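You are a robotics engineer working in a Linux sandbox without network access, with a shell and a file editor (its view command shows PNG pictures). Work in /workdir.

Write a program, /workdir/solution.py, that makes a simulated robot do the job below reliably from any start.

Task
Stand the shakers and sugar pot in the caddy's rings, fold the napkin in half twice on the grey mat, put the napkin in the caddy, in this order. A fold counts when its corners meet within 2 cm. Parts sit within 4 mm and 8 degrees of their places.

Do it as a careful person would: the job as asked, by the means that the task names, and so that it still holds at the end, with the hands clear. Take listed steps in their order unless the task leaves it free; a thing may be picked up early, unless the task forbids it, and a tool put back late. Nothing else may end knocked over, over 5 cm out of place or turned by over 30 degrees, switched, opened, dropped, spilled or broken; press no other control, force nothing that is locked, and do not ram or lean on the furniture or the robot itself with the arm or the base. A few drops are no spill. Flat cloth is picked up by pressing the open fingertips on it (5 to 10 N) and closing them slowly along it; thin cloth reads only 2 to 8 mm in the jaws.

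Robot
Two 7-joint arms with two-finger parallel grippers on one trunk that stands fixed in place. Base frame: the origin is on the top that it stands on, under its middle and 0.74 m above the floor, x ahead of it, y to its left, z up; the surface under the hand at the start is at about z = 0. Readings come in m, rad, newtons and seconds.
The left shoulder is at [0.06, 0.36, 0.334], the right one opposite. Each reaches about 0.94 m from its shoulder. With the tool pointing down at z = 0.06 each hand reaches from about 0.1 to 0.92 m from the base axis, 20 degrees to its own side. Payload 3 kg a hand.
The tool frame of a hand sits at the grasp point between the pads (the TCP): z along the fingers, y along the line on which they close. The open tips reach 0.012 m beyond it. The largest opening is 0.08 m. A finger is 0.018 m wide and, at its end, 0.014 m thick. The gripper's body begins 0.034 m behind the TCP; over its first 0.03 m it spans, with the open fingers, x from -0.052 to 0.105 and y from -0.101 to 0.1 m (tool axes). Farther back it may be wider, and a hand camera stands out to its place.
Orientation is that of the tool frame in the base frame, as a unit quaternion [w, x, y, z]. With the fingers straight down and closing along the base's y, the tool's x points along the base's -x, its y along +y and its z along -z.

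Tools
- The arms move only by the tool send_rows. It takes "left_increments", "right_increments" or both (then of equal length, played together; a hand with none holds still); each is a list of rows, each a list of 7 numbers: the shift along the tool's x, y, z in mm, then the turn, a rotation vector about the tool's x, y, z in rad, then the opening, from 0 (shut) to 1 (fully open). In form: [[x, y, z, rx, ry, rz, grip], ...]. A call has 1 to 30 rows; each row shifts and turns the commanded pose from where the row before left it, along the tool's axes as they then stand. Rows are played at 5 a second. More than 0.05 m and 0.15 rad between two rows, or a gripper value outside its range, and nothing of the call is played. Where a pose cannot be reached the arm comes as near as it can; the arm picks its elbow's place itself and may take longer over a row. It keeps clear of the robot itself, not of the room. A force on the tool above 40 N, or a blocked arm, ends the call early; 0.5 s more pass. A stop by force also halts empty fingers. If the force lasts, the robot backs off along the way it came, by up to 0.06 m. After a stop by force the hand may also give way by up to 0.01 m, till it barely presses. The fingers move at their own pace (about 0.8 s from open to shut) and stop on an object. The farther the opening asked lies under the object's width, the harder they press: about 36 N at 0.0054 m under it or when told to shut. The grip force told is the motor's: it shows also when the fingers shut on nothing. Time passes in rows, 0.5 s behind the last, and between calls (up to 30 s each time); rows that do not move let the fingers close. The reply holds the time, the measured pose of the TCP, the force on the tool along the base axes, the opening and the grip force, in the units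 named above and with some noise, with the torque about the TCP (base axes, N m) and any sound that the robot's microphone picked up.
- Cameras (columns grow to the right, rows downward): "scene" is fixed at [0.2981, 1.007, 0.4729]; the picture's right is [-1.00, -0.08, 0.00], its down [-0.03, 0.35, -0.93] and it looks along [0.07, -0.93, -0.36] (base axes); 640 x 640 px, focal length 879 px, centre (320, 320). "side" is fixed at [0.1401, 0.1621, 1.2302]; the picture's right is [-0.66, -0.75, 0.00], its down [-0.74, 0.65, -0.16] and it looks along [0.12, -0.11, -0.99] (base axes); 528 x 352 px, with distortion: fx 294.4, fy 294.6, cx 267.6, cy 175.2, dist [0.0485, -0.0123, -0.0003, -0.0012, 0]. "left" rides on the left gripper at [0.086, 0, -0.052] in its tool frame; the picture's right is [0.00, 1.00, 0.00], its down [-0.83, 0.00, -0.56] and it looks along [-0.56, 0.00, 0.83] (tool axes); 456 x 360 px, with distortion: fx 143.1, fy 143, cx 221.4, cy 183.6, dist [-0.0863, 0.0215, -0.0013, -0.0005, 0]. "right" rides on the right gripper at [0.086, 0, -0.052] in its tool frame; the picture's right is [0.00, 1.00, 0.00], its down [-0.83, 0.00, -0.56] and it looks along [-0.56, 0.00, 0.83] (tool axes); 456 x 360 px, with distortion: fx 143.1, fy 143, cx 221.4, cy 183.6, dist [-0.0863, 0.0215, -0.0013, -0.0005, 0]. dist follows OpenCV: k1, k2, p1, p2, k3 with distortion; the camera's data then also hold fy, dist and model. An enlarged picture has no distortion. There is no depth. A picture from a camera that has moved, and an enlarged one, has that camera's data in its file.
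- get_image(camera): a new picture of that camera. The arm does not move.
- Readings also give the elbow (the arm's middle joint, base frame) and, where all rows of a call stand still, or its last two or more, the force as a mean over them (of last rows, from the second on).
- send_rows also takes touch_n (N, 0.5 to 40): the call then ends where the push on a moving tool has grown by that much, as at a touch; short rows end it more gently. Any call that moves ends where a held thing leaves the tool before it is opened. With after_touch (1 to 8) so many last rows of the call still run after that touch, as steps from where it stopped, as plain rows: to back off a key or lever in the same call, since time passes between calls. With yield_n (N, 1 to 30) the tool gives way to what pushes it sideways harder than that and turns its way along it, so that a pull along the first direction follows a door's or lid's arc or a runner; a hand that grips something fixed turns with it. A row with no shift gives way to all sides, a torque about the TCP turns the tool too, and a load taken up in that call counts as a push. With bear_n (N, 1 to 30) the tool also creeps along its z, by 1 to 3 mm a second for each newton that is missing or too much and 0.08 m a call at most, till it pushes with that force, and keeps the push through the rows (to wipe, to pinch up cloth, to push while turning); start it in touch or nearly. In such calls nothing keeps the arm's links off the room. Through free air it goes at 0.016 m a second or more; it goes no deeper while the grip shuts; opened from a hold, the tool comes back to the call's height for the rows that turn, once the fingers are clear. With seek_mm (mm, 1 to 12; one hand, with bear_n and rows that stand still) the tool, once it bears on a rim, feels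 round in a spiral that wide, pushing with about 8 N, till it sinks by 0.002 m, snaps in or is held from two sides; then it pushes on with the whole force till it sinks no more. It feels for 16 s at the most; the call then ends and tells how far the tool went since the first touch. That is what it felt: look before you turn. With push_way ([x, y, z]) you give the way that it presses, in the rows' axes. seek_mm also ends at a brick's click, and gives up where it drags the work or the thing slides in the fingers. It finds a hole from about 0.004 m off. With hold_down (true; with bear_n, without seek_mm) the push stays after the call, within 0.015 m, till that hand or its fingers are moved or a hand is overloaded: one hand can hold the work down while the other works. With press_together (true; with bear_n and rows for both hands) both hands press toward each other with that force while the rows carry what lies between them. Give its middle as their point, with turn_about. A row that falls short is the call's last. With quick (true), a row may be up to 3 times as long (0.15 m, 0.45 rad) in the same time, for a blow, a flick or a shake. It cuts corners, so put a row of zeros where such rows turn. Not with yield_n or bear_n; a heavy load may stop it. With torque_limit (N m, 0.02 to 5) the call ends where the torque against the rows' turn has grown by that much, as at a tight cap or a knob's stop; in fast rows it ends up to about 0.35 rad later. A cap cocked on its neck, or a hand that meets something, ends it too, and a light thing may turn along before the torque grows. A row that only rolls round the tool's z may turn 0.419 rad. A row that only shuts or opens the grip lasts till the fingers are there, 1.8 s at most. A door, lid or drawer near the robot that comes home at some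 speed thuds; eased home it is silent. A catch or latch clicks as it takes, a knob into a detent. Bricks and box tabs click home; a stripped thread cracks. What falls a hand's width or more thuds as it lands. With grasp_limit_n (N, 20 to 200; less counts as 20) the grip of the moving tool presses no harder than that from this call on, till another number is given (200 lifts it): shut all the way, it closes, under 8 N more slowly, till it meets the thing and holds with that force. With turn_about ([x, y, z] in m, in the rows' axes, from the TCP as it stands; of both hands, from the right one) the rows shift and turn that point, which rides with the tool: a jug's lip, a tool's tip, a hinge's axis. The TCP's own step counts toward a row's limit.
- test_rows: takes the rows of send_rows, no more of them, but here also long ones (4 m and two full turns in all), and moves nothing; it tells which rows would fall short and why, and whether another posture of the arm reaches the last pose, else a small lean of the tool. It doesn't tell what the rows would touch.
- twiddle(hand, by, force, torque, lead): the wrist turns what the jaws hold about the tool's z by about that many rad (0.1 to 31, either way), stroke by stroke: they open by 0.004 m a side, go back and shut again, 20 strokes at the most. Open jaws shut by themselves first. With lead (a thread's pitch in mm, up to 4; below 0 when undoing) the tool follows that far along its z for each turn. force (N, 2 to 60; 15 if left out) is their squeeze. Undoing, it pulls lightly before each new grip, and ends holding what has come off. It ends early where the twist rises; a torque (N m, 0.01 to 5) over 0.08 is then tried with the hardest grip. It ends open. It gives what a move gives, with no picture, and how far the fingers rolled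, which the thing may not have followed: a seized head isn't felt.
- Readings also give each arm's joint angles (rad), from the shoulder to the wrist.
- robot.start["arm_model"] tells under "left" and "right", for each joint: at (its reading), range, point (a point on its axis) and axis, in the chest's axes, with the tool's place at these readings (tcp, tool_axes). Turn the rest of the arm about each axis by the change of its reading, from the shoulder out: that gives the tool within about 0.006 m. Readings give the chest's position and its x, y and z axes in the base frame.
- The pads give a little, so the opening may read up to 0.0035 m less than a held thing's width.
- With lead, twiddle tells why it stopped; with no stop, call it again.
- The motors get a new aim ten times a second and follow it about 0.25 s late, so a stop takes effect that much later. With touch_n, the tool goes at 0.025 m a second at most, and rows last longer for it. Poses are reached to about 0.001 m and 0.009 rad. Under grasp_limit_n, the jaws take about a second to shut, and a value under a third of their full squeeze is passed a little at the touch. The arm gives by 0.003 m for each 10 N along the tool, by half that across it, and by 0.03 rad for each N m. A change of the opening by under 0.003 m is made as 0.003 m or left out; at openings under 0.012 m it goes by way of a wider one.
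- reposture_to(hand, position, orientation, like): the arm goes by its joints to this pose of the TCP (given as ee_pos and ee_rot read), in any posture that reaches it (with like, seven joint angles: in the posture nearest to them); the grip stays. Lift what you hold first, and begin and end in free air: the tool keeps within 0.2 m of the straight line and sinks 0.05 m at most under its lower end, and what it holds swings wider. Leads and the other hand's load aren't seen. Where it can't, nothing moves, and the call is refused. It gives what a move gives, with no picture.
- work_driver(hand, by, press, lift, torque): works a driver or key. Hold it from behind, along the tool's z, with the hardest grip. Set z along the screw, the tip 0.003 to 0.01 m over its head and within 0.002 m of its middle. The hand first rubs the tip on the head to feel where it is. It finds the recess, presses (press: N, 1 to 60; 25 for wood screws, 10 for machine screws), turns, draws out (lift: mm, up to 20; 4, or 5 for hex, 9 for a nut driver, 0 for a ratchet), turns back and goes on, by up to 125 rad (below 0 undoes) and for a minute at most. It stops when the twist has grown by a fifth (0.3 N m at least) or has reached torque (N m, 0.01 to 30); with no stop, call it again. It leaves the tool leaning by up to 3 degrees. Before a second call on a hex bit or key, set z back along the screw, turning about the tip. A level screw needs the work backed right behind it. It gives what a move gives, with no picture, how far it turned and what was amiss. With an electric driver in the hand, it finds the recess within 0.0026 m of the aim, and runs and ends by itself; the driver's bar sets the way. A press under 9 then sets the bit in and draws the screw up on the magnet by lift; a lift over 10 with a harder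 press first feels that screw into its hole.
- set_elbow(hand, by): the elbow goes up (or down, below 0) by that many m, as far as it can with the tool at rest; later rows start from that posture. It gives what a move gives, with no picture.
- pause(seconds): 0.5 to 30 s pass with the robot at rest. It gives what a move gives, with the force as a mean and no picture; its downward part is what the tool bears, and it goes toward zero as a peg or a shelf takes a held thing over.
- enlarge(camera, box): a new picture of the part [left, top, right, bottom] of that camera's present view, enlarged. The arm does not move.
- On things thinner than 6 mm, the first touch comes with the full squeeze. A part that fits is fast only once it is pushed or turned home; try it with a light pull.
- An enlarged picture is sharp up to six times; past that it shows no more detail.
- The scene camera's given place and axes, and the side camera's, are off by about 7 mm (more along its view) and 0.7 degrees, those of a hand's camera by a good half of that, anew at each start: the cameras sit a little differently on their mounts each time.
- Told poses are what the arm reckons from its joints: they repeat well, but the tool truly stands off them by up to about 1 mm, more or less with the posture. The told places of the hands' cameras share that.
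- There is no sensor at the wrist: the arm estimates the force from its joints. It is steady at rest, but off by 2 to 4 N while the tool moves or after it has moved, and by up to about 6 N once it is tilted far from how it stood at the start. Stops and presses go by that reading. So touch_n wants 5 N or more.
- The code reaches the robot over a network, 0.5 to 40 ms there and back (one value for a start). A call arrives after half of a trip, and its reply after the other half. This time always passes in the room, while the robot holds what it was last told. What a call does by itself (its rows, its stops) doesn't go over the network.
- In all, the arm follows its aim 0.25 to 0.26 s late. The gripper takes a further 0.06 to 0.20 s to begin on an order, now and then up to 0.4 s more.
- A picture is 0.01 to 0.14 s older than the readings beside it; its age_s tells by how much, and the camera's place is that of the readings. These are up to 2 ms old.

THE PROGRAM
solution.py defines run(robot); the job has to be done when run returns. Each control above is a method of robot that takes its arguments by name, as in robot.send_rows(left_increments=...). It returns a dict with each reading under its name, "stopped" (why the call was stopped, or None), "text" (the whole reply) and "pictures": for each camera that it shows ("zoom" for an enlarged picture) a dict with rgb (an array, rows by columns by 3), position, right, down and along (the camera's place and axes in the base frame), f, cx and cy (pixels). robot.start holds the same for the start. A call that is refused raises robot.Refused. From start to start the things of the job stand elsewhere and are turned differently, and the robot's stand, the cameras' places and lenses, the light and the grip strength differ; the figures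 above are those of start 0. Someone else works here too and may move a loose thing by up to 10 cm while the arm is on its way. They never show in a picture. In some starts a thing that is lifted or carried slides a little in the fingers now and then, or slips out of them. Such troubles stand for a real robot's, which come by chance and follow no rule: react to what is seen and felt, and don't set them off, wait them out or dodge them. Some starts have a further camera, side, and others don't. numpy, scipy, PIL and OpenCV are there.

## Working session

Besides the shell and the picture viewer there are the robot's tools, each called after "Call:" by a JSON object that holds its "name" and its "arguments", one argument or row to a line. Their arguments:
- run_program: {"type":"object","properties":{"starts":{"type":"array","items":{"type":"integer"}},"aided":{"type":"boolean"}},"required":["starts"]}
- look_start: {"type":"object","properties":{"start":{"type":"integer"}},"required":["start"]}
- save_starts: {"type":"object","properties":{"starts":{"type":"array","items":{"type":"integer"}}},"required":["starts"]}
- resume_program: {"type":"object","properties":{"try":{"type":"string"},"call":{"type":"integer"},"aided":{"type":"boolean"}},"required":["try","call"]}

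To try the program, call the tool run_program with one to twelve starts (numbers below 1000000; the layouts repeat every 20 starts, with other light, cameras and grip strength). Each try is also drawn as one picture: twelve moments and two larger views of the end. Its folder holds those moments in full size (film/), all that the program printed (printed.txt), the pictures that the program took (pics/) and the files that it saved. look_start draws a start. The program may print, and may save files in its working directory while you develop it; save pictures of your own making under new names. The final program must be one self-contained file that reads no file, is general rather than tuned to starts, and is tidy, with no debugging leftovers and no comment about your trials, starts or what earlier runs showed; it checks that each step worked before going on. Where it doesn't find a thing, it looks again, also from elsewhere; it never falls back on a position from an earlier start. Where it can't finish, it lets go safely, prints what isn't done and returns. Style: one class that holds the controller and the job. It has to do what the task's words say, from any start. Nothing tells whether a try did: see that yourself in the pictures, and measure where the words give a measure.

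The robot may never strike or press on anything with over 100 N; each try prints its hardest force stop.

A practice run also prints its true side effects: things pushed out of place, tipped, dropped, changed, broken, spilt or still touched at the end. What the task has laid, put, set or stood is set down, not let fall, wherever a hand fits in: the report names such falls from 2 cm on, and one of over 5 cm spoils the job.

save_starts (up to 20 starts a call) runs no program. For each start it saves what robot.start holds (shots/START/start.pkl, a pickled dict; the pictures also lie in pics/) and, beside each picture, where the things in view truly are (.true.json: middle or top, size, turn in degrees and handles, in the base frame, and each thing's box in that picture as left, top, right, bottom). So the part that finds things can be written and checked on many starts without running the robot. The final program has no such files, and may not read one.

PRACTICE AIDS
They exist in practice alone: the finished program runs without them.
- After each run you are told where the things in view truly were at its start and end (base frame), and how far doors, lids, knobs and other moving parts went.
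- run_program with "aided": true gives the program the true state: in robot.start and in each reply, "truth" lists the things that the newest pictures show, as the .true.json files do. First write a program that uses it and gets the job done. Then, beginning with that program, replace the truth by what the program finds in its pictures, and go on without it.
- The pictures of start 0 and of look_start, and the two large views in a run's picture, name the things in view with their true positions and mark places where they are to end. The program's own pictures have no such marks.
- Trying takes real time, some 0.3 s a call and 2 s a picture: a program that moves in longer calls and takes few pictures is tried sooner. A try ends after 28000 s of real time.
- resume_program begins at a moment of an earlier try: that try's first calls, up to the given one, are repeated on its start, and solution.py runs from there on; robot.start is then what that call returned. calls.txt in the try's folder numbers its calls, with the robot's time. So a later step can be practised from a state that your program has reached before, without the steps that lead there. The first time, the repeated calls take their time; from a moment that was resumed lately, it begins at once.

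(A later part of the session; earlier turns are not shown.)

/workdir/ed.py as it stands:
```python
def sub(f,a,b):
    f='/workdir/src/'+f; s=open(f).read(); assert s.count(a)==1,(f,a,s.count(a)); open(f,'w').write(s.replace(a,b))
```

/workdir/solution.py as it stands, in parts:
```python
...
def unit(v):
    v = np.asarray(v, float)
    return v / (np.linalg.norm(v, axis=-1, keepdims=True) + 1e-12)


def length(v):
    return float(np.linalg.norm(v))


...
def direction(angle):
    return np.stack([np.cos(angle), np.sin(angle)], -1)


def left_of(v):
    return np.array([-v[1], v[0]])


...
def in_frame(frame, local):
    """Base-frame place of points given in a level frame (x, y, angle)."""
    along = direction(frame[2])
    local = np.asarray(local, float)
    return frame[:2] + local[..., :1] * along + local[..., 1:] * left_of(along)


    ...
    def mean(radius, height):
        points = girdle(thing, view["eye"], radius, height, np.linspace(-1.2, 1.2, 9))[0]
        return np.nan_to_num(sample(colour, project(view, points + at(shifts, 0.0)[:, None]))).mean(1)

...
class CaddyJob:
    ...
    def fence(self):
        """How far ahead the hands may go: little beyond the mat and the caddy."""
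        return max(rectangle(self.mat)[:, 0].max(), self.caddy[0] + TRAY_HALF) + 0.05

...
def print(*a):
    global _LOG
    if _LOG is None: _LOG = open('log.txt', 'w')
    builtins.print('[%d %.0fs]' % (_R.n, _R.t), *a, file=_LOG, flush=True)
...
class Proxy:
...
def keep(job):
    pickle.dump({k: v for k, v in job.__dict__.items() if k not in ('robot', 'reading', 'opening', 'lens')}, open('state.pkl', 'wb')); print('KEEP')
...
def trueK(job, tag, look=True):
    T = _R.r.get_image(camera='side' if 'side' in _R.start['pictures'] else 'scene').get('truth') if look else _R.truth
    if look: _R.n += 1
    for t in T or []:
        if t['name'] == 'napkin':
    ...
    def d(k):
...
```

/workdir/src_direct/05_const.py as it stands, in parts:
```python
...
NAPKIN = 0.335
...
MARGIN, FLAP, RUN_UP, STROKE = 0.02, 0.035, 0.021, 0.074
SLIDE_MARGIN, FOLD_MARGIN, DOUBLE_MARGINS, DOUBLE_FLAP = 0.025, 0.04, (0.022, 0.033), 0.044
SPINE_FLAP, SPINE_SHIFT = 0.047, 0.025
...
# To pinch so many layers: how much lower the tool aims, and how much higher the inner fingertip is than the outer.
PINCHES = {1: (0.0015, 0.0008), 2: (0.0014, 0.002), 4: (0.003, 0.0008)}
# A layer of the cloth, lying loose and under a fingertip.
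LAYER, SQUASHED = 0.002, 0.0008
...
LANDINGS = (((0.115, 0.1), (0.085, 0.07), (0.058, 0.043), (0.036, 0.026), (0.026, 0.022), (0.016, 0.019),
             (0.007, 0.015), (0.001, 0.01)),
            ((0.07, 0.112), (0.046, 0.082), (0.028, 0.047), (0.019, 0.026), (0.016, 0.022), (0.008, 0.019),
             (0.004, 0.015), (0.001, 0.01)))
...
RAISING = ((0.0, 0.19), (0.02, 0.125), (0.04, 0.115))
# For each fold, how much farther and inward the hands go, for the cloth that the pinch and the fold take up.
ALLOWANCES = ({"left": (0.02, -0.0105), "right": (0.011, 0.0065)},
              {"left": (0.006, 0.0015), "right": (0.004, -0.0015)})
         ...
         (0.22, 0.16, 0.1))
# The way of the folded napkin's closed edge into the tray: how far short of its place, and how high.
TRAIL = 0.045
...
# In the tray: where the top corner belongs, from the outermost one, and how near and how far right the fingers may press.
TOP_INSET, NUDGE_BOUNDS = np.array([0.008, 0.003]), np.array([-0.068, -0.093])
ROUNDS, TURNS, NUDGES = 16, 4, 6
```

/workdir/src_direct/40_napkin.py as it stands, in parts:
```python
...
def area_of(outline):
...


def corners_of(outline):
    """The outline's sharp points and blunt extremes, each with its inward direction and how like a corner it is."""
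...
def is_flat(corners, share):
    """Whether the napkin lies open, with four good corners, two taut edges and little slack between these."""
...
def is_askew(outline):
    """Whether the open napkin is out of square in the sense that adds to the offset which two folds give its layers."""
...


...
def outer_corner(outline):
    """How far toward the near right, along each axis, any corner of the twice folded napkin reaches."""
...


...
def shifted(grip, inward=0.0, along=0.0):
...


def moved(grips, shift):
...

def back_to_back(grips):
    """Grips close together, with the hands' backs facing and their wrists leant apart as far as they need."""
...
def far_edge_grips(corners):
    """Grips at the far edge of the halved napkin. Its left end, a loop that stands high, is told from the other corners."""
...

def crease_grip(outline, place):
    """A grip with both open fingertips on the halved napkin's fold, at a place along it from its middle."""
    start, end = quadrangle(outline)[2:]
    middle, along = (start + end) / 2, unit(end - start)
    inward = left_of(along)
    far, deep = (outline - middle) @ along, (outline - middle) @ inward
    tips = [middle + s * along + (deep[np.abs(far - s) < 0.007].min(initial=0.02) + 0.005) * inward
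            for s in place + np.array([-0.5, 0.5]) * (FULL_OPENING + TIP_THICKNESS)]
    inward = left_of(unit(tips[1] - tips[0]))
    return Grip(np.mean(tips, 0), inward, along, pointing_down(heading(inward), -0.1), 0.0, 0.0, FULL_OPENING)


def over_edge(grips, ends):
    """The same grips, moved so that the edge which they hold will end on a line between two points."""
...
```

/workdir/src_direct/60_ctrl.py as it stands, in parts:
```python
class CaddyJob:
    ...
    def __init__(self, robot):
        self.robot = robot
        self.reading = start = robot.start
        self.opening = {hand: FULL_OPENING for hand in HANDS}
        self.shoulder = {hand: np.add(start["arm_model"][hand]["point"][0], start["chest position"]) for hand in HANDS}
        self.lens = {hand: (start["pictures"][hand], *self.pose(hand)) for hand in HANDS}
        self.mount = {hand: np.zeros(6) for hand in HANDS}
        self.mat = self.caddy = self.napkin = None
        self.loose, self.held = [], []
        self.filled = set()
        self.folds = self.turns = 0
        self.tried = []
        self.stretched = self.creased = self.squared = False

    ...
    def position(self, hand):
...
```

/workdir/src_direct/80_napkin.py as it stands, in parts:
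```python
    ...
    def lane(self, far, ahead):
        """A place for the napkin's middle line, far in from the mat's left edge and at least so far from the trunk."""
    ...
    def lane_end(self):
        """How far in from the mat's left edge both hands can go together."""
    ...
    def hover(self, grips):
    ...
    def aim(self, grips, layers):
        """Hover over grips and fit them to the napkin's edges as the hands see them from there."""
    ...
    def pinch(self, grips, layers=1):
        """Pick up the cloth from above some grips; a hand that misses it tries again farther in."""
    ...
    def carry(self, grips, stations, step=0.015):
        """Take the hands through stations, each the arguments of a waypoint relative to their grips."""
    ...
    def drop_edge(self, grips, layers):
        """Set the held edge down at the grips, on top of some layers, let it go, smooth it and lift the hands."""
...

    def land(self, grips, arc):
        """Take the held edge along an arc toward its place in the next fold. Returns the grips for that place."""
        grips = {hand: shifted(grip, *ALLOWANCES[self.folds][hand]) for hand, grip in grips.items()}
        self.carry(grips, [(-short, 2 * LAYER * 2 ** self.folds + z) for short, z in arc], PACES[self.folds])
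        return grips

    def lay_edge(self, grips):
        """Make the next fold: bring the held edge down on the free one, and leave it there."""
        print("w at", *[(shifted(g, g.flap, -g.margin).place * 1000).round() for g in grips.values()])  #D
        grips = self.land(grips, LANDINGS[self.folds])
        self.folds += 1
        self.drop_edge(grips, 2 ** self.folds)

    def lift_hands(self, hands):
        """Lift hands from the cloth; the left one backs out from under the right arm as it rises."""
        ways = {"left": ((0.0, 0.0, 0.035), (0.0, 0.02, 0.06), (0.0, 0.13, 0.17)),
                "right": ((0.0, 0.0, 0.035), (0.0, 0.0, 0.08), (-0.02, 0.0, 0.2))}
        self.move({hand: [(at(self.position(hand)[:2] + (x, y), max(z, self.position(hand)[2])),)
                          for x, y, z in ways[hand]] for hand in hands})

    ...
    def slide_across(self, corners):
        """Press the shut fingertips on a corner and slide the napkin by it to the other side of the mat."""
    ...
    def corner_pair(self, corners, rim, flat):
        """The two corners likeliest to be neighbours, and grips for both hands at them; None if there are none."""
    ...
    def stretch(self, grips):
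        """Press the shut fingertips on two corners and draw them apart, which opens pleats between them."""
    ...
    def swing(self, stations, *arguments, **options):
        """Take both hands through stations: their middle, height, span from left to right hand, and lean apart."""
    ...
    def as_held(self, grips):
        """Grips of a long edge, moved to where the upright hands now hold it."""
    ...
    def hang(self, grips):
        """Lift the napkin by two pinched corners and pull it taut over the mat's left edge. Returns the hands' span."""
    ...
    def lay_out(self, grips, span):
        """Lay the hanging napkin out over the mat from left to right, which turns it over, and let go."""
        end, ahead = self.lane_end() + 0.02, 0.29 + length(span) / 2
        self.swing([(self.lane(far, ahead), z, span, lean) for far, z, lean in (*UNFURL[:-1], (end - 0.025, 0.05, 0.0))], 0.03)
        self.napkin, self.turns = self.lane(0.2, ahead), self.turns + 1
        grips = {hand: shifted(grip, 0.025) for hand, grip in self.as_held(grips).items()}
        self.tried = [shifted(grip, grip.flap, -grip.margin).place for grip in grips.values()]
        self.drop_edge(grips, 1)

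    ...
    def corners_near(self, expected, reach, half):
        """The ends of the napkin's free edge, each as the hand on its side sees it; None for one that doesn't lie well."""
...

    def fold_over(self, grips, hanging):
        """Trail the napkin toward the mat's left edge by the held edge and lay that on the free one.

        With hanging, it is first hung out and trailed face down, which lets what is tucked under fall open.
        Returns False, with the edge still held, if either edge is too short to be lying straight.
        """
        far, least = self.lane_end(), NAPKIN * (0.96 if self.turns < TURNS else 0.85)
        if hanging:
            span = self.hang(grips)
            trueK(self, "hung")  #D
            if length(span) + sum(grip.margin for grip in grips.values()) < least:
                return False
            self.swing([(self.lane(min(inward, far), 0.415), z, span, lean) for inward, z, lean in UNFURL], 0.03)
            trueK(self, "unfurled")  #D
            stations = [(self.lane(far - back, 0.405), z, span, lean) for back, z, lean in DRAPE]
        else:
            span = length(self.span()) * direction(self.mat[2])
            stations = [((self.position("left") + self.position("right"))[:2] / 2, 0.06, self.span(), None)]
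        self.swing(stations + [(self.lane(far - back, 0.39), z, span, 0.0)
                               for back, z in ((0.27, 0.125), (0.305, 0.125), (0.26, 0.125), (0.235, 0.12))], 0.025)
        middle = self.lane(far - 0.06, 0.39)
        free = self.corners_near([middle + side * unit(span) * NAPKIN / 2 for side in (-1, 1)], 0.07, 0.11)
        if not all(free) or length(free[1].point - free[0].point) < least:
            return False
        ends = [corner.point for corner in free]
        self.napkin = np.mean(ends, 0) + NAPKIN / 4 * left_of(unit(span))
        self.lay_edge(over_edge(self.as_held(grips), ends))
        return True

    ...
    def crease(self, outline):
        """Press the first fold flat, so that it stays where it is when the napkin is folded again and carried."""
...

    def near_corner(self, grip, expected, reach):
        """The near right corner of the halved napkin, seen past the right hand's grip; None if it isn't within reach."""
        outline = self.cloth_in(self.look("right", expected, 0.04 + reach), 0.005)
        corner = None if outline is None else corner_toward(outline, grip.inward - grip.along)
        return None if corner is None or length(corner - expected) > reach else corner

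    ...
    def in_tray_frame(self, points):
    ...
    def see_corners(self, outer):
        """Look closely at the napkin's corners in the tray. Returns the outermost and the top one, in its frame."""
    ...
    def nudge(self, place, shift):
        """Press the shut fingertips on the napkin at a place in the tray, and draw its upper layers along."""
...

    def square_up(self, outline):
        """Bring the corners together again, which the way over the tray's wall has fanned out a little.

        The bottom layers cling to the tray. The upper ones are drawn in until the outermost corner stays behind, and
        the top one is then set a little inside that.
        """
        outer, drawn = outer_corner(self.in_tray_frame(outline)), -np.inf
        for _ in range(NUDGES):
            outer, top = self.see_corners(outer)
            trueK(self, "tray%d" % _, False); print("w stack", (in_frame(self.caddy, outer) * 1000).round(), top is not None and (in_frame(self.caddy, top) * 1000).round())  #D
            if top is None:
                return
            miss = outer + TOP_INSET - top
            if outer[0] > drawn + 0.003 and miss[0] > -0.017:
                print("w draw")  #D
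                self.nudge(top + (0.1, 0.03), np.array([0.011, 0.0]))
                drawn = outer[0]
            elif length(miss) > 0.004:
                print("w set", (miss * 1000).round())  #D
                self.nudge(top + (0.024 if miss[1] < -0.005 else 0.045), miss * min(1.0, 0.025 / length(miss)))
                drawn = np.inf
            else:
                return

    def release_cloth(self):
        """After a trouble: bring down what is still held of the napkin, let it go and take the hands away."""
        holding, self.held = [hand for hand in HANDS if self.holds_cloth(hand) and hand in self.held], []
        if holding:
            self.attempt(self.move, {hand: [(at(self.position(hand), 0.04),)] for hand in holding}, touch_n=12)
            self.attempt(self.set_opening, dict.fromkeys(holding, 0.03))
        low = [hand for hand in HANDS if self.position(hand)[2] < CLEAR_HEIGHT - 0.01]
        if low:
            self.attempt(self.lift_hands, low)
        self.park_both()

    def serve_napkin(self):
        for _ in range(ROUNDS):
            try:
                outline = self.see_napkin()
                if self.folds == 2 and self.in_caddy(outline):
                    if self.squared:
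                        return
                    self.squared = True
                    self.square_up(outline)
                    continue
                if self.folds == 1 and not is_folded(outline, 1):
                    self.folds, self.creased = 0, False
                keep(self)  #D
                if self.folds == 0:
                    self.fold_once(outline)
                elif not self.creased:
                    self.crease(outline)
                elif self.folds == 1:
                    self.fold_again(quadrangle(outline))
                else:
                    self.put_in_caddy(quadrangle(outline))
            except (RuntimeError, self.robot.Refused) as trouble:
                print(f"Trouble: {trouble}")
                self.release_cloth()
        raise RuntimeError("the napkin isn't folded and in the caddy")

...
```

```bash
cd /workdir && python3 - <<'EOF'
from ed import sub
import re
def cut(f,a,b,new=''):
    s=open('src/'+f).read(); i=s.index(a); j=s.index(b,i); open('src/'+f,'w').write(s[:i]+new+s[j:])
F='80_napkin.py'
cut(F,'    def land(self','    def lift_hands','''    def lay_edge(self, grips):
        """Make the next fold: bring the held edge down on the free one in an arc, and leave it there."""
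        print("w at", *[(shifted(g, g.flap, -g.margin).place * 1000).round() for g in grips.values()])  #D
        layers = 2 * 2 ** self.folds
        grips = {hand: shifted(grip, *ALLOWANCES[self.folds][hand]) for hand, grip in grips.items()}
        self.carry(grips, [(-short, LAYER * layers + z) for short, z in LANDINGS[self.folds]])
        self.folds += 1
        self.drop_edge(grips, layers)

''')
cut(F,'    def fold_over(self','    def near_corner','''    def fold_over(self, grips):
        """Trail the spread napkin toward the mat's left edge by the held edge, and lay that on the free one.

        Returns False, with the edge still held, if the free one doesn't lie straight.
        """
        far, span = self.lane_end(), length(self.span()) * direction(self.mat[2])
        self.swing([((self.position("left") + self.position("right"))[:2] / 2, 0.06, self.span(), None)]
                   + [(self.lane(far - back, 0.39), z, span, 0.0) for back, z in DRAPE], 0.02)
        middle = self.lane(far - 0.07, 0.39)
        free = self.corners_near([middle + side * unit(span) * NAPKIN / 2 for side in (-1, 1)], 0.07, 0.11)
        if not all(free) or length(free[1].point - free[0].point) < NAPKIN * (0.92 if self.turns < TURNS else 0.85):
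            return False
        ends = [corner.point for corner in free]
        self.napkin = np.mean(ends, 0) + NAPKIN / 4 * left_of(unit(span))
        self.lay_edge(over_edge(self.as_held(grips), ends))
        return True

    def fold_once(self, outline):
        """Bring the napkin a stage nearer to its first fold: onto the mat, spread out, or folded."""
        corners = corners_of(outline)
        share = area_of(outline) / NAPKIN ** 2
        ready = is_flat(corners, share) and is_askew(outline) if self.turns < TURNS else share > 0.85
        print("open", round(share, 2), ready, is_flat(corners, share), [((c.point * 1000).round().astype(int).tolist(), round(c.merit, 2)) for c in corners])  #D
        pair = self.corner_pair(corners, len(outline), ready) if share > 0.33 else None
        if pair is None:
            return self.slide_across(corners)
        points, grips = pair
        self.stretched = not self.stretched and share > 0.6 and length(points[1] - points[0]) < NAPKIN - 0.025
        if self.stretched:
            return self.stretch(grips)
        self.tried += points
        if ready and grips["left"].inward[1] < -0.8:
            keep(self)  #D
            grips = self.pinch(self.aim(grips, 1))
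            trueK(self, "held")  #D
            if self.fold_over(grips):
                return
        else:
            self.hover(grips)
            grips = self.pinch(grips)
        self.lay_out(grips, self.hang(grips))

    def fold_again(self, corners):
        """Fold the far end of the halved napkin onto its near end, after drawing that away from the trunk."""
        grips = self.pinch(back_to_back(self.aim(far_edge_grips(corners), 2)), 2)
        trueK(self, "held")  #D
        right = grips["right"]
        top = right.place[0] - min(self.fence() - 0.11, 0.6)
        expected = corners[0] - ((corners[0] - right.place) @ right.inward - top - 0.2) * right.inward
        self.carry(grips, [(0.0, 0.02)] + [(top + ahead, z) for ahead, z in RAISING])
        corner = self.near_corner(right, expected, 0.07)
        trueK(self, "mid", False)  #D
        if corner is None:
            raise RuntimeError("the near end of the napkin doesn't lie well")
        self.napkin = corner + NAPKIN / 4 * (right.along - right.inward)
        self.lay_edge(moved(grips, corner - shifted(right, right.flap, -right.margin).place))

''')
cut(F,'    def square_up','    def release_cloth','''    def square_up(self, outline):
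        """Draw the top corner back onto the others, if the way over the tray's wall has shifted it."""
        outer = outer_corner(self.in_tray_frame(outline))
        for _ in range(NUDGES):
            outer, top = self.see_corners(outer)
            trueK(self, "tray%d" % _, False); print("w stack", (in_frame(self.caddy, outer) * 1000).round(), top is not None and (in_frame(self.caddy, top) * 1000).round())  #D
            if top is None or length(outer + TOP_INSET - top) < 0.006:
                return
            miss = outer + TOP_INSET - top
            print("w set", (miss * 1000).round())  #D
            self.nudge(top + (0.024 if miss[1] < -0.005 else 0.045), miss * min(1.0, 0.025 / length(miss)))

''')
sub(F,'''                    self.folds, self.creased = 0, False''','''                    self.folds = 0''')
sub(F,'''                elif not self.creased:
                    self.crease(outline)
''','')
sub(F,'(*UNFURL[:-1], (end - 0.025, 0.05, 0.0))','(*UNFURL, (end - 0.025, 0.05, 0.0))')
sub('60_ctrl.py','self.stretched = self.creased = self.squared','self.stretched = self.squared')
cut('40_napkin.py','def crease_grip','def ',new='XX') if False else None
s=open('src/40_napkin.py').read(); i=s.index('def crease_grip'); j=s.index('\ndef ',i)+1; open('src/40_napkin.py','w').write(s[:i]+s[j:])
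C='05_const.py'
sub(C,'(0.022, 0.033), 0.044','(0.022, 0.031), 0.036')
sub(C,'2: (0.0014, 0.002)','2: (0.001, 0.0016)')
cut(C,'ALLOWANCES = ','# The way of the folded napkin','''ALLOWANCES = ({"left": (0.018, -0.007), "right": (0.008, 0.003)}, {"left": (0.011, -0.001), "right": (0.008, 0.001)})
# To lay the hanging napkin out: how far in from the mat's left edge the hands are, how high, and their lean.
UNFURL = ((0.0, 0.35, 0.35), (0.03, 0.315, 0.35), (0.11, 0.27, 0.35), (0.24, 0.12, 0.15))
# The way of the held edge before the first fold: how far back from the lane's end, and how high.
DRAPE = ((0.27, 0.125), (0.305, 0.125), (0.26, 0.125), (0.235, 0.12))
''')
sub(C,'np.array([0.008, 0.003])','np.array([0.008, 0.007])')
sub(C,'16, 4, 6','16, 3, 4')
EOF
sh mk.sh && python3 -c "import ast;ast.parse(open('solution.py').read())" && grep -n "PACES\|FOLLOW\|CREASING\|crease" solution.py; cat > lint.py <<'EOF'
# undefined / unused module-level names in solution.py
import ast,builtins,sys,re
src=open(sys.argv[1] if len(sys.argv)>1 else 'solution.py').read(); T=ast.parse(src)
D=set(dir(builtins)); U=set(); A=set(); M=set()
for n in ast.walk(T):
    if isinstance(n,ast.Name): (U if isinstance(n.ctx,ast.Load) else D).add(n.id)
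    elif isinstance(n,(ast.FunctionDef,ast.ClassDef)): D.add(n.name); M.add(n.name)
    elif isinstance(n,ast.arg): D.add(n.arg)
    elif isinstance(n,ast.alias): D.add((n.asname or n.name).split('.')[0]); M.add((n.asname or n.name).split('.')[0])
    elif isinstance(n,ast.ExceptHandler) and n.name: D.add(n.name)
    elif isinstance(n,ast.Attribute): A.add(n.attr)
print('undefined',U-D); print('unused',{x for x in (M|{d for d in D if d.isupper()}) if x not in U|A})
S={n.attr for n in ast.walk(T) if isinstance(n,ast.Attribute) and isinstance(n.value,ast.Name) and n.value.id=='self' and isinstance(n.ctx,ast.Load)}
W={n.attr for n in ast.walk(T) if isinstance(n,ast.Attribute) and isinstance(n.ctx,ast.Store)}
print('no such attribute',S-W-M)
EOF
python3 lint.py
```

```text
undefined set()
unused {'__getattr__', 'resumed', 'layout', 'between', 'variant', 'do', 'snap', '__init__', 'both', 'time'}
no such attribute set()
```

Call:
{"name": "run_program", "arguments": {
  "starts": [88,89,90,91,92,93,94,95,96,97,98,99],
  "aided": true
}}

```text
start 88: the program ran to its end; ended at 279 s after 135 calls; force stops 0; side effects: none; picture: runs/150_start88/film.png
truly, at the start (base frame, m): shaker middle [0.129, 0.158, 0.037], turned 82.0 degrees; shaker middle [0.294, 0.255, 0.037], turned 126.0 degrees; sugar pot middle [0.411, 0.356, 0.037], turned 107.0 degrees; napkin middle [0.276, 0.108, 0.014], its own corners [[0.219, 0.187, 0.001], [0.19, 0.031, 0.001], [0.351, 0.022, 0.001], [0.353, 0.205, 0.001]], 30% lying open; grey mat top [0.4, -0.285, 0.0], turned 90.0 degrees; caddy top [0.575, 0.125, 0.005], turned 90.0 degrees; caddy middle [0.544, 0.125, 0.013], turned 90.0 degrees
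truly, at the end (base frame, m): shaker middle [0.129, 0.158, 0.037], turned 82.0 degrees; shaker middle [0.294, 0.255, 0.037], turned 126.0 degrees; sugar pot middle [0.411, 0.356, 0.037], turned 107.0 degrees; napkin middle [0.574, 0.127, 0.01], its own corners [[0.501, 0.033, 0.008], [0.502, 0.046, 0.007], [0.489, 0.042, 0.009], [0.501, 0.045, 0.012]], 26% lying open; grey mat top [0.4, -0.285, 0.0], turned 90.0 degrees; caddy top [0.575, 0.125, 0.005], turned 90.0 degrees; caddy middle [0.544, 0.125, 0.013], turned 90.0 degrees

start 89: the program ran to its end; ended at 275 s after 136 calls; force stops 0; side effects: none; picture: runs/150_start89/film.png
truly, at the start (base frame, m): shaker middle [0.17, 0.244, 0.037], turned 77.0 degrees; shaker middle [0.234, 0.257, 0.037], turned 87.0 degrees; sugar pot middle [0.266, 0.326, 0.037], turned 115.0 degrees; napkin middle [0.276, 0.108, 0.014], its own corners [[0.219, 0.187, 0.001], [0.19, 0.031, 0.001], [0.351, 0.022, 0.001], [0.353, 0.205, 0.001]], 30% lying open; grey mat top [0.4, -0.285, 0.0], turned 90.0 degrees; caddy top [0.575, 0.125, 0.005], turned 90.0 degrees; caddy middle [0.544, 0.125, 0.013], turned 90.0 degrees
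truly, at the end (base frame, m): shaker middle [0.17, 0.244, 0.037], turned 77.0 degrees; shaker middle [0.234, 0.257, 0.037], turned 87.0 degrees; sugar pot middle [0.266, 0.326, 0.037], turned 115.0 degrees; napkin middle [0.574, 0.132, 0.012], its own corners [[0.51, 0.036, 0.008], [0.512, 0.045, 0.007], [0.5, 0.039, 0.013], [0.508, 0.045, 0.014]], 25% lying open; grey mat top [0.4, -0.285, 0.0], turned 90.0 degrees; caddy top [0.575, 0.125, 0.005], turned 90.0 degrees; caddy middle [0.544, 0.125, 0.013], turned 90.0 degrees

start 90: the program ran to its end; ended at 274 s after 135 calls; force stops 0; side effects: none; picture: runs/150_start90/film.png
truly, at the start (base frame, m): shaker middle [0.123, 0.161, 0.037], turned 78.0 degrees; shaker middle [0.362, 0.247, 0.037], turned 99.0 degrees; sugar pot middle [0.377, 0.341, 0.037], turned 104.0 degrees; napkin middle [0.276, 0.108, 0.014], its own corners [[0.219, 0.187, 0.001], [0.19, 0.031, 0.001], [0.351, 0.022, 0.001], [0.353, 0.205, 0.001]], 30% lying open; grey mat top [0.4, -0.285, 0.0], turned 90.0 degrees; caddy top [0.575, 0.125, 0.005], turned 90.0 degrees; caddy middle [0.544, 0.125, 0.013], turned 90.0 degrees
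truly, at the end (base frame, m): shaker middle [0.123, 0.161, 0.037], turned 78.0 degrees; shaker middle [0.362, 0.247, 0.037], turned 99.0 degrees; sugar pot middle [0.377, 0.341, 0.037], turned 104.0 degrees; napkin middle [0.576, 0.13, 0.01], its own corners [[0.506, 0.037, 0.008], [0.507, 0.046, 0.007], [0.497, 0.041, 0.011], [0.506, 0.046, 0.015]], 26% lying open; grey mat top [0.4, -0.285, 0.0], turned 90.0 degrees; caddy top [0.575, 0.125, 0.005], turned 90.0 degrees; caddy middle [0.544, 0.125, 0.013], turned 90.0 degrees

start 91: the program ran to its end; ended at 320 s after 148 calls; force stops 0; side effects: none; picture: runs/150_start91/film.png
truly, at the start (base frame, m): shaker middle [0.244, 0.311, 0.037], turned 69.0 degrees; shaker middle [0.311, 0.247, 0.037], turned 105.0 degrees; sugar pot middle [0.321, 0.332, 0.037], turned 118.0 degrees; napkin middle [0.276, 0.108, 0.014], its own corners [[0.219, 0.187, 0.001], [0.19, 0.031, 0.001], [0.351, 0.022, 0.001], [0.353, 0.205, 0.001]], 30% lying open; grey mat top [0.4, -0.285, 0.0], turned 90.0 degrees; caddy top [0.575, 0.125, 0.005], turned 90.0 degrees; caddy middle [0.544, 0.125, 0.013], turned 90.0 degrees
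truly, at the end (base frame, m): shaker middle [0.244, 0.311, 0.037], turned 69.0 degrees; shaker middle [0.311, 0.247, 0.037], turned 105.0 degrees; sugar pot middle [0.321, 0.332, 0.037], turned 118.0 degrees; napkin middle [0.581, 0.116, 0.012], its own corners [[0.523, 0.014, 0.026], [0.524, 0.022, 0.009], [0.509, 0.024, 0.009], [0.56, 0.034, 0.013]], 26% lying open; grey mat top [0.4, -0.285, 0.0], turned 90.0 degrees; caddy top [0.575, 0.125, 0.005], turned 90.0 degrees; caddy middle [0.544, 0.125, 0.013], turned 90.0 degrees

start 92: the program ran to its end; ended at 271 s after 134 calls; force stops 1, the hardest at 40 N; side effects: none; picture: runs/150_start92/film.png
truly, at the start (base frame, m): shaker middle [0.132, 0.253, 0.037], turned 100.0 degrees; shaker middle [0.294, 0.264, 0.037], turned 99.0 degrees; sugar pot middle [0.385, 0.342, 0.037], turned 108.0 degrees; napkin middle [0.276, 0.108, 0.014], its own corners [[0.219, 0.187, 0.001], [0.19, 0.031, 0.001], [0.351, 0.022, 0.001], [0.353, 0.205, 0.001]], 30% lying open; grey mat top [0.4, -0.285, 0.0], turned 90.0 degrees; caddy top [0.575, 0.125, 0.005], turned 90.0 degrees; caddy middle [0.544, 0.125, 0.013], turned 90.0 degrees
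truly, at the end (base frame, m): shaker middle [0.132, 0.253, 0.037], turned 100.0 degrees; shaker middle [0.294, 0.264, 0.037], turned 99.0 degrees; sugar pot middle [0.385, 0.342, 0.037], turned 108.0 degrees; napkin middle [0.574, 0.128, 0.01], its own corners [[0.506, 0.034, 0.011], [0.505, 0.045, 0.007], [0.495, 0.044, 0.013], [0.504, 0.045, 0.016]], 25% lying open; grey mat top [0.4, -0.285, 0.0], turned 90.0 degrees; caddy top [0.575, 0.125, 0.005], turned 90.0 degrees; caddy middle [0.544, 0.125, 0.013], turned 90.0 degrees

start 93: the program ran to its end; ended at 357 s after 172 calls; force stops 0; side effects: none; picture: runs/150_start93/film.png
truly, at the start (base frame, m): shaker middle [0.132, 0.218, 0.037], turned 95.0 degrees; shaker middle [0.311, 0.205, 0.037], turned 75.0 degrees; sugar pot middle [0.24, 0.234, 0.037], turned 127.0 degrees; napkin middle [0.226, 0.058, 0.014], its own corners [[0.169, 0.137, 0.001], [0.14, -0.019, 0.001], [0.301, -0.028, 0.001], [0.303, 0.155, 0.001]], 30% lying open; grey mat top [0.35, -0.335, 0.0], turned 90.0 degrees; caddy top [0.525, 0.075, 0.005], turned 90.0 degrees; caddy middle [0.494, 0.075, 0.013], turned 90.0 degrees
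truly, at the end (base frame, m): shaker middle [0.132, 0.218, 0.037], turned 95.0 degrees; shaker middle [0.311, 0.205, 0.037], turned 75.0 degrees; sugar pot middle [0.24, 0.234, 0.037], turned 127.0 degrees; napkin middle [0.53, 0.065, 0.01], its own corners [[0.47, -0.026, 0.01], [0.473, -0.026, 0.011], [0.458, -0.023, 0.006], [0.463, -0.019, 0.016]], 26% lying open; grey mat top [0.35, -0.335, 0.0], turned 90.0 degrees; caddy top [0.525, 0.075, 0.005], turned 90.0 degrees; caddy middle [0.494, 0.075, 0.013], turned 90.0 degrees

start 94: the program ran to its end; ended at 259 s after 128 calls; force stops 0; side effects: none; picture: runs/150_start94/film.png
truly, at the start (base frame, m): shaker middle [0.303, 0.297, 0.037], turned 129.0 degrees; shaker middle [0.454, 0.289, 0.037], turned 73.0 degrees; sugar pot middle [0.379, 0.351, 0.037], turned 103.0 degrees; napkin middle [0.276, 0.108, 0.014], its own corners [[0.219, 0.187, 0.001], [0.19, 0.031, 0.001], [0.351, 0.022, 0.001], [0.353, 0.205, 0.001]], 30% lying open; grey mat top [0.4, -0.285, 0.0], turned 90.0 degrees; caddy top [0.575, 0.125, 0.005], turned 90.0 degrees; caddy middle [0.544, 0.125, 0.013], turned 90.0 degrees
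truly, at the end (base frame, m): shaker middle [0.303, 0.297, 0.037], turned 129.0 degrees; shaker middle [0.454, 0.289, 0.037], turned 73.0 degrees; sugar pot middle [0.379, 0.351, 0.037], turned 103.0 degrees; napkin middle [0.572, 0.13, 0.011], its own corners [[0.497, 0.04, 0.012], [0.496, 0.05, 0.008], [0.486, 0.051, 0.013], [0.499, 0.051, 0.014]], 25% lying open; grey mat top [0.4, -0.285, 0.0], turned 90.0 degrees; caddy top [0.575, 0.125, 0.005], turned 90.0 degrees; caddy middle [0.544, 0.125, 0.013], turned 90.0 degrees

start 95: the program ran to its end; ended at 274 s after 134 calls; force stops 0; side effects: none; picture: runs/150_start95/film.png
truly, at the start (base frame, m): shaker middle [0.272, 0.299, 0.037], turned 95.0 degrees; shaker middle [0.355, 0.269, 0.037], turned 105.0 degrees; sugar pot middle [0.364, 0.353, 0.037], turned 104.0 degrees; napkin middle [0.276, 0.108, 0.014], its own corners [[0.219, 0.187, 0.001], [0.19, 0.031, 0.001], [0.351, 0.022, 0.001], [0.353, 0.205, 0.001]], 30% lying open; grey mat top [0.4, -0.285, 0.0], turned 90.0 degrees; caddy top [0.575, 0.125, 0.005], turned 90.0 degrees; caddy middle [0.544, 0.125, 0.013], turned 90.0 degrees
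truly, at the end (base frame, m): shaker middle [0.272, 0.299, 0.037], turned 95.0 degrees; shaker middle [0.355, 0.269, 0.037], turned 105.0 degrees; sugar pot middle [0.364, 0.353, 0.037], turned 104.0 degrees; napkin middle [0.573, 0.125, 0.012], its own corners [[0.509, 0.024, 0.015], [0.51, 0.037, 0.007], [0.492, 0.045, 0.011], [0.503, 0.037, 0.015]], 25% lying open; grey mat top [0.4, -0.285, 0.0], turned 90.0 degrees; caddy top [0.575, 0.125, 0.005], turned 90.0 degrees; caddy middle [0.544, 0.125, 0.013], turned 90.0 degrees

start 96: the program ran to its end; ended at 260 s after 127 calls; force stops 0; side effects: none; picture: runs/150_start96/film.png
truly, at the start (base frame, m): shaker middle [0.283, 0.231, 0.037], turned 97.0 degrees; shaker middle [0.336, 0.282, 0.037], turned 86.0 degrees; sugar pot middle [0.38, 0.358, 0.037], turned 58.0 degrees; napkin middle [0.276, 0.108, 0.014], its own corners [[0.219, 0.187, 0.001], [0.19, 0.031, 0.001], [0.351, 0.022, 0.001], [0.353, 0.205, 0.001]], 30% lying open; grey mat top [0.4, -0.285, 0.0], turned 90.0 degrees; caddy top [0.575, 0.125, 0.005], turned 90.0 degrees; caddy middle [0.544, 0.125, 0.013], turned 90.0 degrees
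truly, at the end (base frame, m): shaker middle [0.283, 0.231, 0.037], turned 97.0 degrees; shaker middle [0.336, 0.282, 0.037], turned 86.0 degrees; sugar pot middle [0.38, 0.358, 0.037], turned 58.0 degrees; napkin middle [0.57, 0.132, 0.011], its own corners [[0.488, 0.045, 0.009], [0.491, 0.054, 0.008], [0.486, 0.052, 0.011], [0.497, 0.053, 0.013]], 24% lying open; grey mat top [0.4, -0.285, 0.0], turned 90.0 degrees; caddy top [0.575, 0.125, 0.005], turned 90.0 degrees; caddy middle [0.544, 0.125, 0.013], turned 90.0 degrees

start 97: the program ran to its end; ended at 276 s after 135 calls; force stops 0; side effects: none; picture: runs/150_start97/film.png
truly, at the start (base frame, m): shaker middle [0.285, 0.312, 0.037], turned 127.0 degrees; shaker middle [0.307, 0.252, 0.037], turned 102.0 degrees; sugar pot middle [0.408, 0.34, 0.037], turned 72.0 degrees; napkin middle [0.276, 0.108, 0.014], its own corners [[0.219, 0.187, 0.001], [0.19, 0.031, 0.001], [0.351, 0.022, 0.001], [0.353, 0.205, 0.001]], 30% lying open; grey mat top [0.4, -0.285, 0.0], turned 90.0 degrees; caddy top [0.575, 0.125, 0.005], turned 90.0 degrees; caddy middle [0.544, 0.125, 0.013], turned 90.0 degrees
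truly, at the end (base frame, m): shaker middle [0.285, 0.312, 0.037], turned 127.0 degrees; shaker middle [0.307, 0.252, 0.037], turned 102.0 degrees; sugar pot middle [0.408, 0.34, 0.037], turned 72.0 degrees; napkin middle [0.574, 0.126, 0.012], its own corners [[0.514, 0.03, 0.006], [0.51, 0.045, 0.006], [0.504, 0.03, 0.013], [0.516, 0.025, 0.007]], 24% lying open; grey mat top [0.4, -0.285, 0.0], turned 90.0 degrees; caddy top [0.575, 0.125, 0.005], turned 90.0 degrees; caddy middle [0.544, 0.125, 0.013], turned 90.0 degrees

start 98: the program ran to its end; ended at 278 s after 134 calls; force stops 0; side effects: none; picture: runs/150_start98/film.png
truly, at the start (base frame, m): shaker middle [0.084, 0.174, 0.037], turned 84.0 degrees; shaker middle [0.333, 0.239, 0.037], turned 96.0 degrees; sugar pot middle [0.33, 0.323, 0.037], turned 101.0 degrees; napkin middle [0.276, 0.108, 0.014], its own corners [[0.219, 0.187, 0.001], [0.19, 0.031, 0.001], [0.351, 0.022, 0.001], [0.353, 0.205, 0.001]], 30% lying open; grey mat top [0.4, -0.285, 0.0], turned 90.0 degrees; caddy top [0.575, 0.125, 0.005], turned 90.0 degrees; caddy middle [0.544, 0.125, 0.013], turned 90.0 degrees
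truly, at the end (base frame, m): shaker middle [0.084, 0.174, 0.037], turned 84.0 degrees; shaker middle [0.333, 0.239, 0.037], turned 96.0 degrees; sugar pot middle [0.33, 0.323, 0.037], turned 101.0 degrees; napkin middle [0.577, 0.128, 0.011], its own corners [[0.507, 0.037, 0.006], [0.508, 0.046, 0.007], [0.505, 0.034, 0.011], [0.512, 0.043, 0.016]], 25% lying open; grey mat top [0.4, -0.285, 0.0], turned 90.0 degrees; caddy top [0.575, 0.125, 0.005], turned 90.0 degrees; caddy middle [0.544, 0.125, 0.013], turned 90.0 degrees

start 99: the program ran to its end; ended at 281 s after 135 calls; force stops 0; side effects: none; picture: runs/150_start99/film.png
truly, at the start (base frame, m): shaker middle [0.257, 0.33, 0.037], turned 62.0 degrees; shaker middle [0.253, 0.26, 0.037], turned 97.0 degrees; sugar pot middle [0.366, 0.325, 0.037], turned 73.0 degrees; napkin middle [0.276, 0.108, 0.014], its own corners [[0.219, 0.187, 0.001], [0.19, 0.031, 0.001], [0.351, 0.022, 0.001], [0.353, 0.205, 0.001]], 30% lying open; grey mat top [0.4, -0.285, 0.0], turned 90.0 degrees; caddy top [0.575, 0.125, 0.005], turned 90.0 degrees; caddy middle [0.544, 0.125, 0.013], turned 90.0 degrees
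truly, at the end (base frame, m): shaker middle [0.257, 0.33, 0.037], turned 62.0 degrees; shaker middle [0.253, 0.26, 0.037], turned 97.0 degrees; sugar pot middle [0.366, 0.325, 0.037], turned 73.0 degrees; napkin middle [0.582, 0.128, 0.011], its own corners [[0.532, 0.032, 0.006], [0.532, 0.041, 0.007], [0.512, 0.026, 0.006], [0.516, 0.034, 0.014]], 25% lying open; grey mat top [0.4, -0.285, 0.0], turned 90.0 degrees; caddy top [0.575, 0.125, 0.005], turned 90.0 degrees; caddy middle [0.544, 0.125, 0.013], turned 90.0 degrees
```

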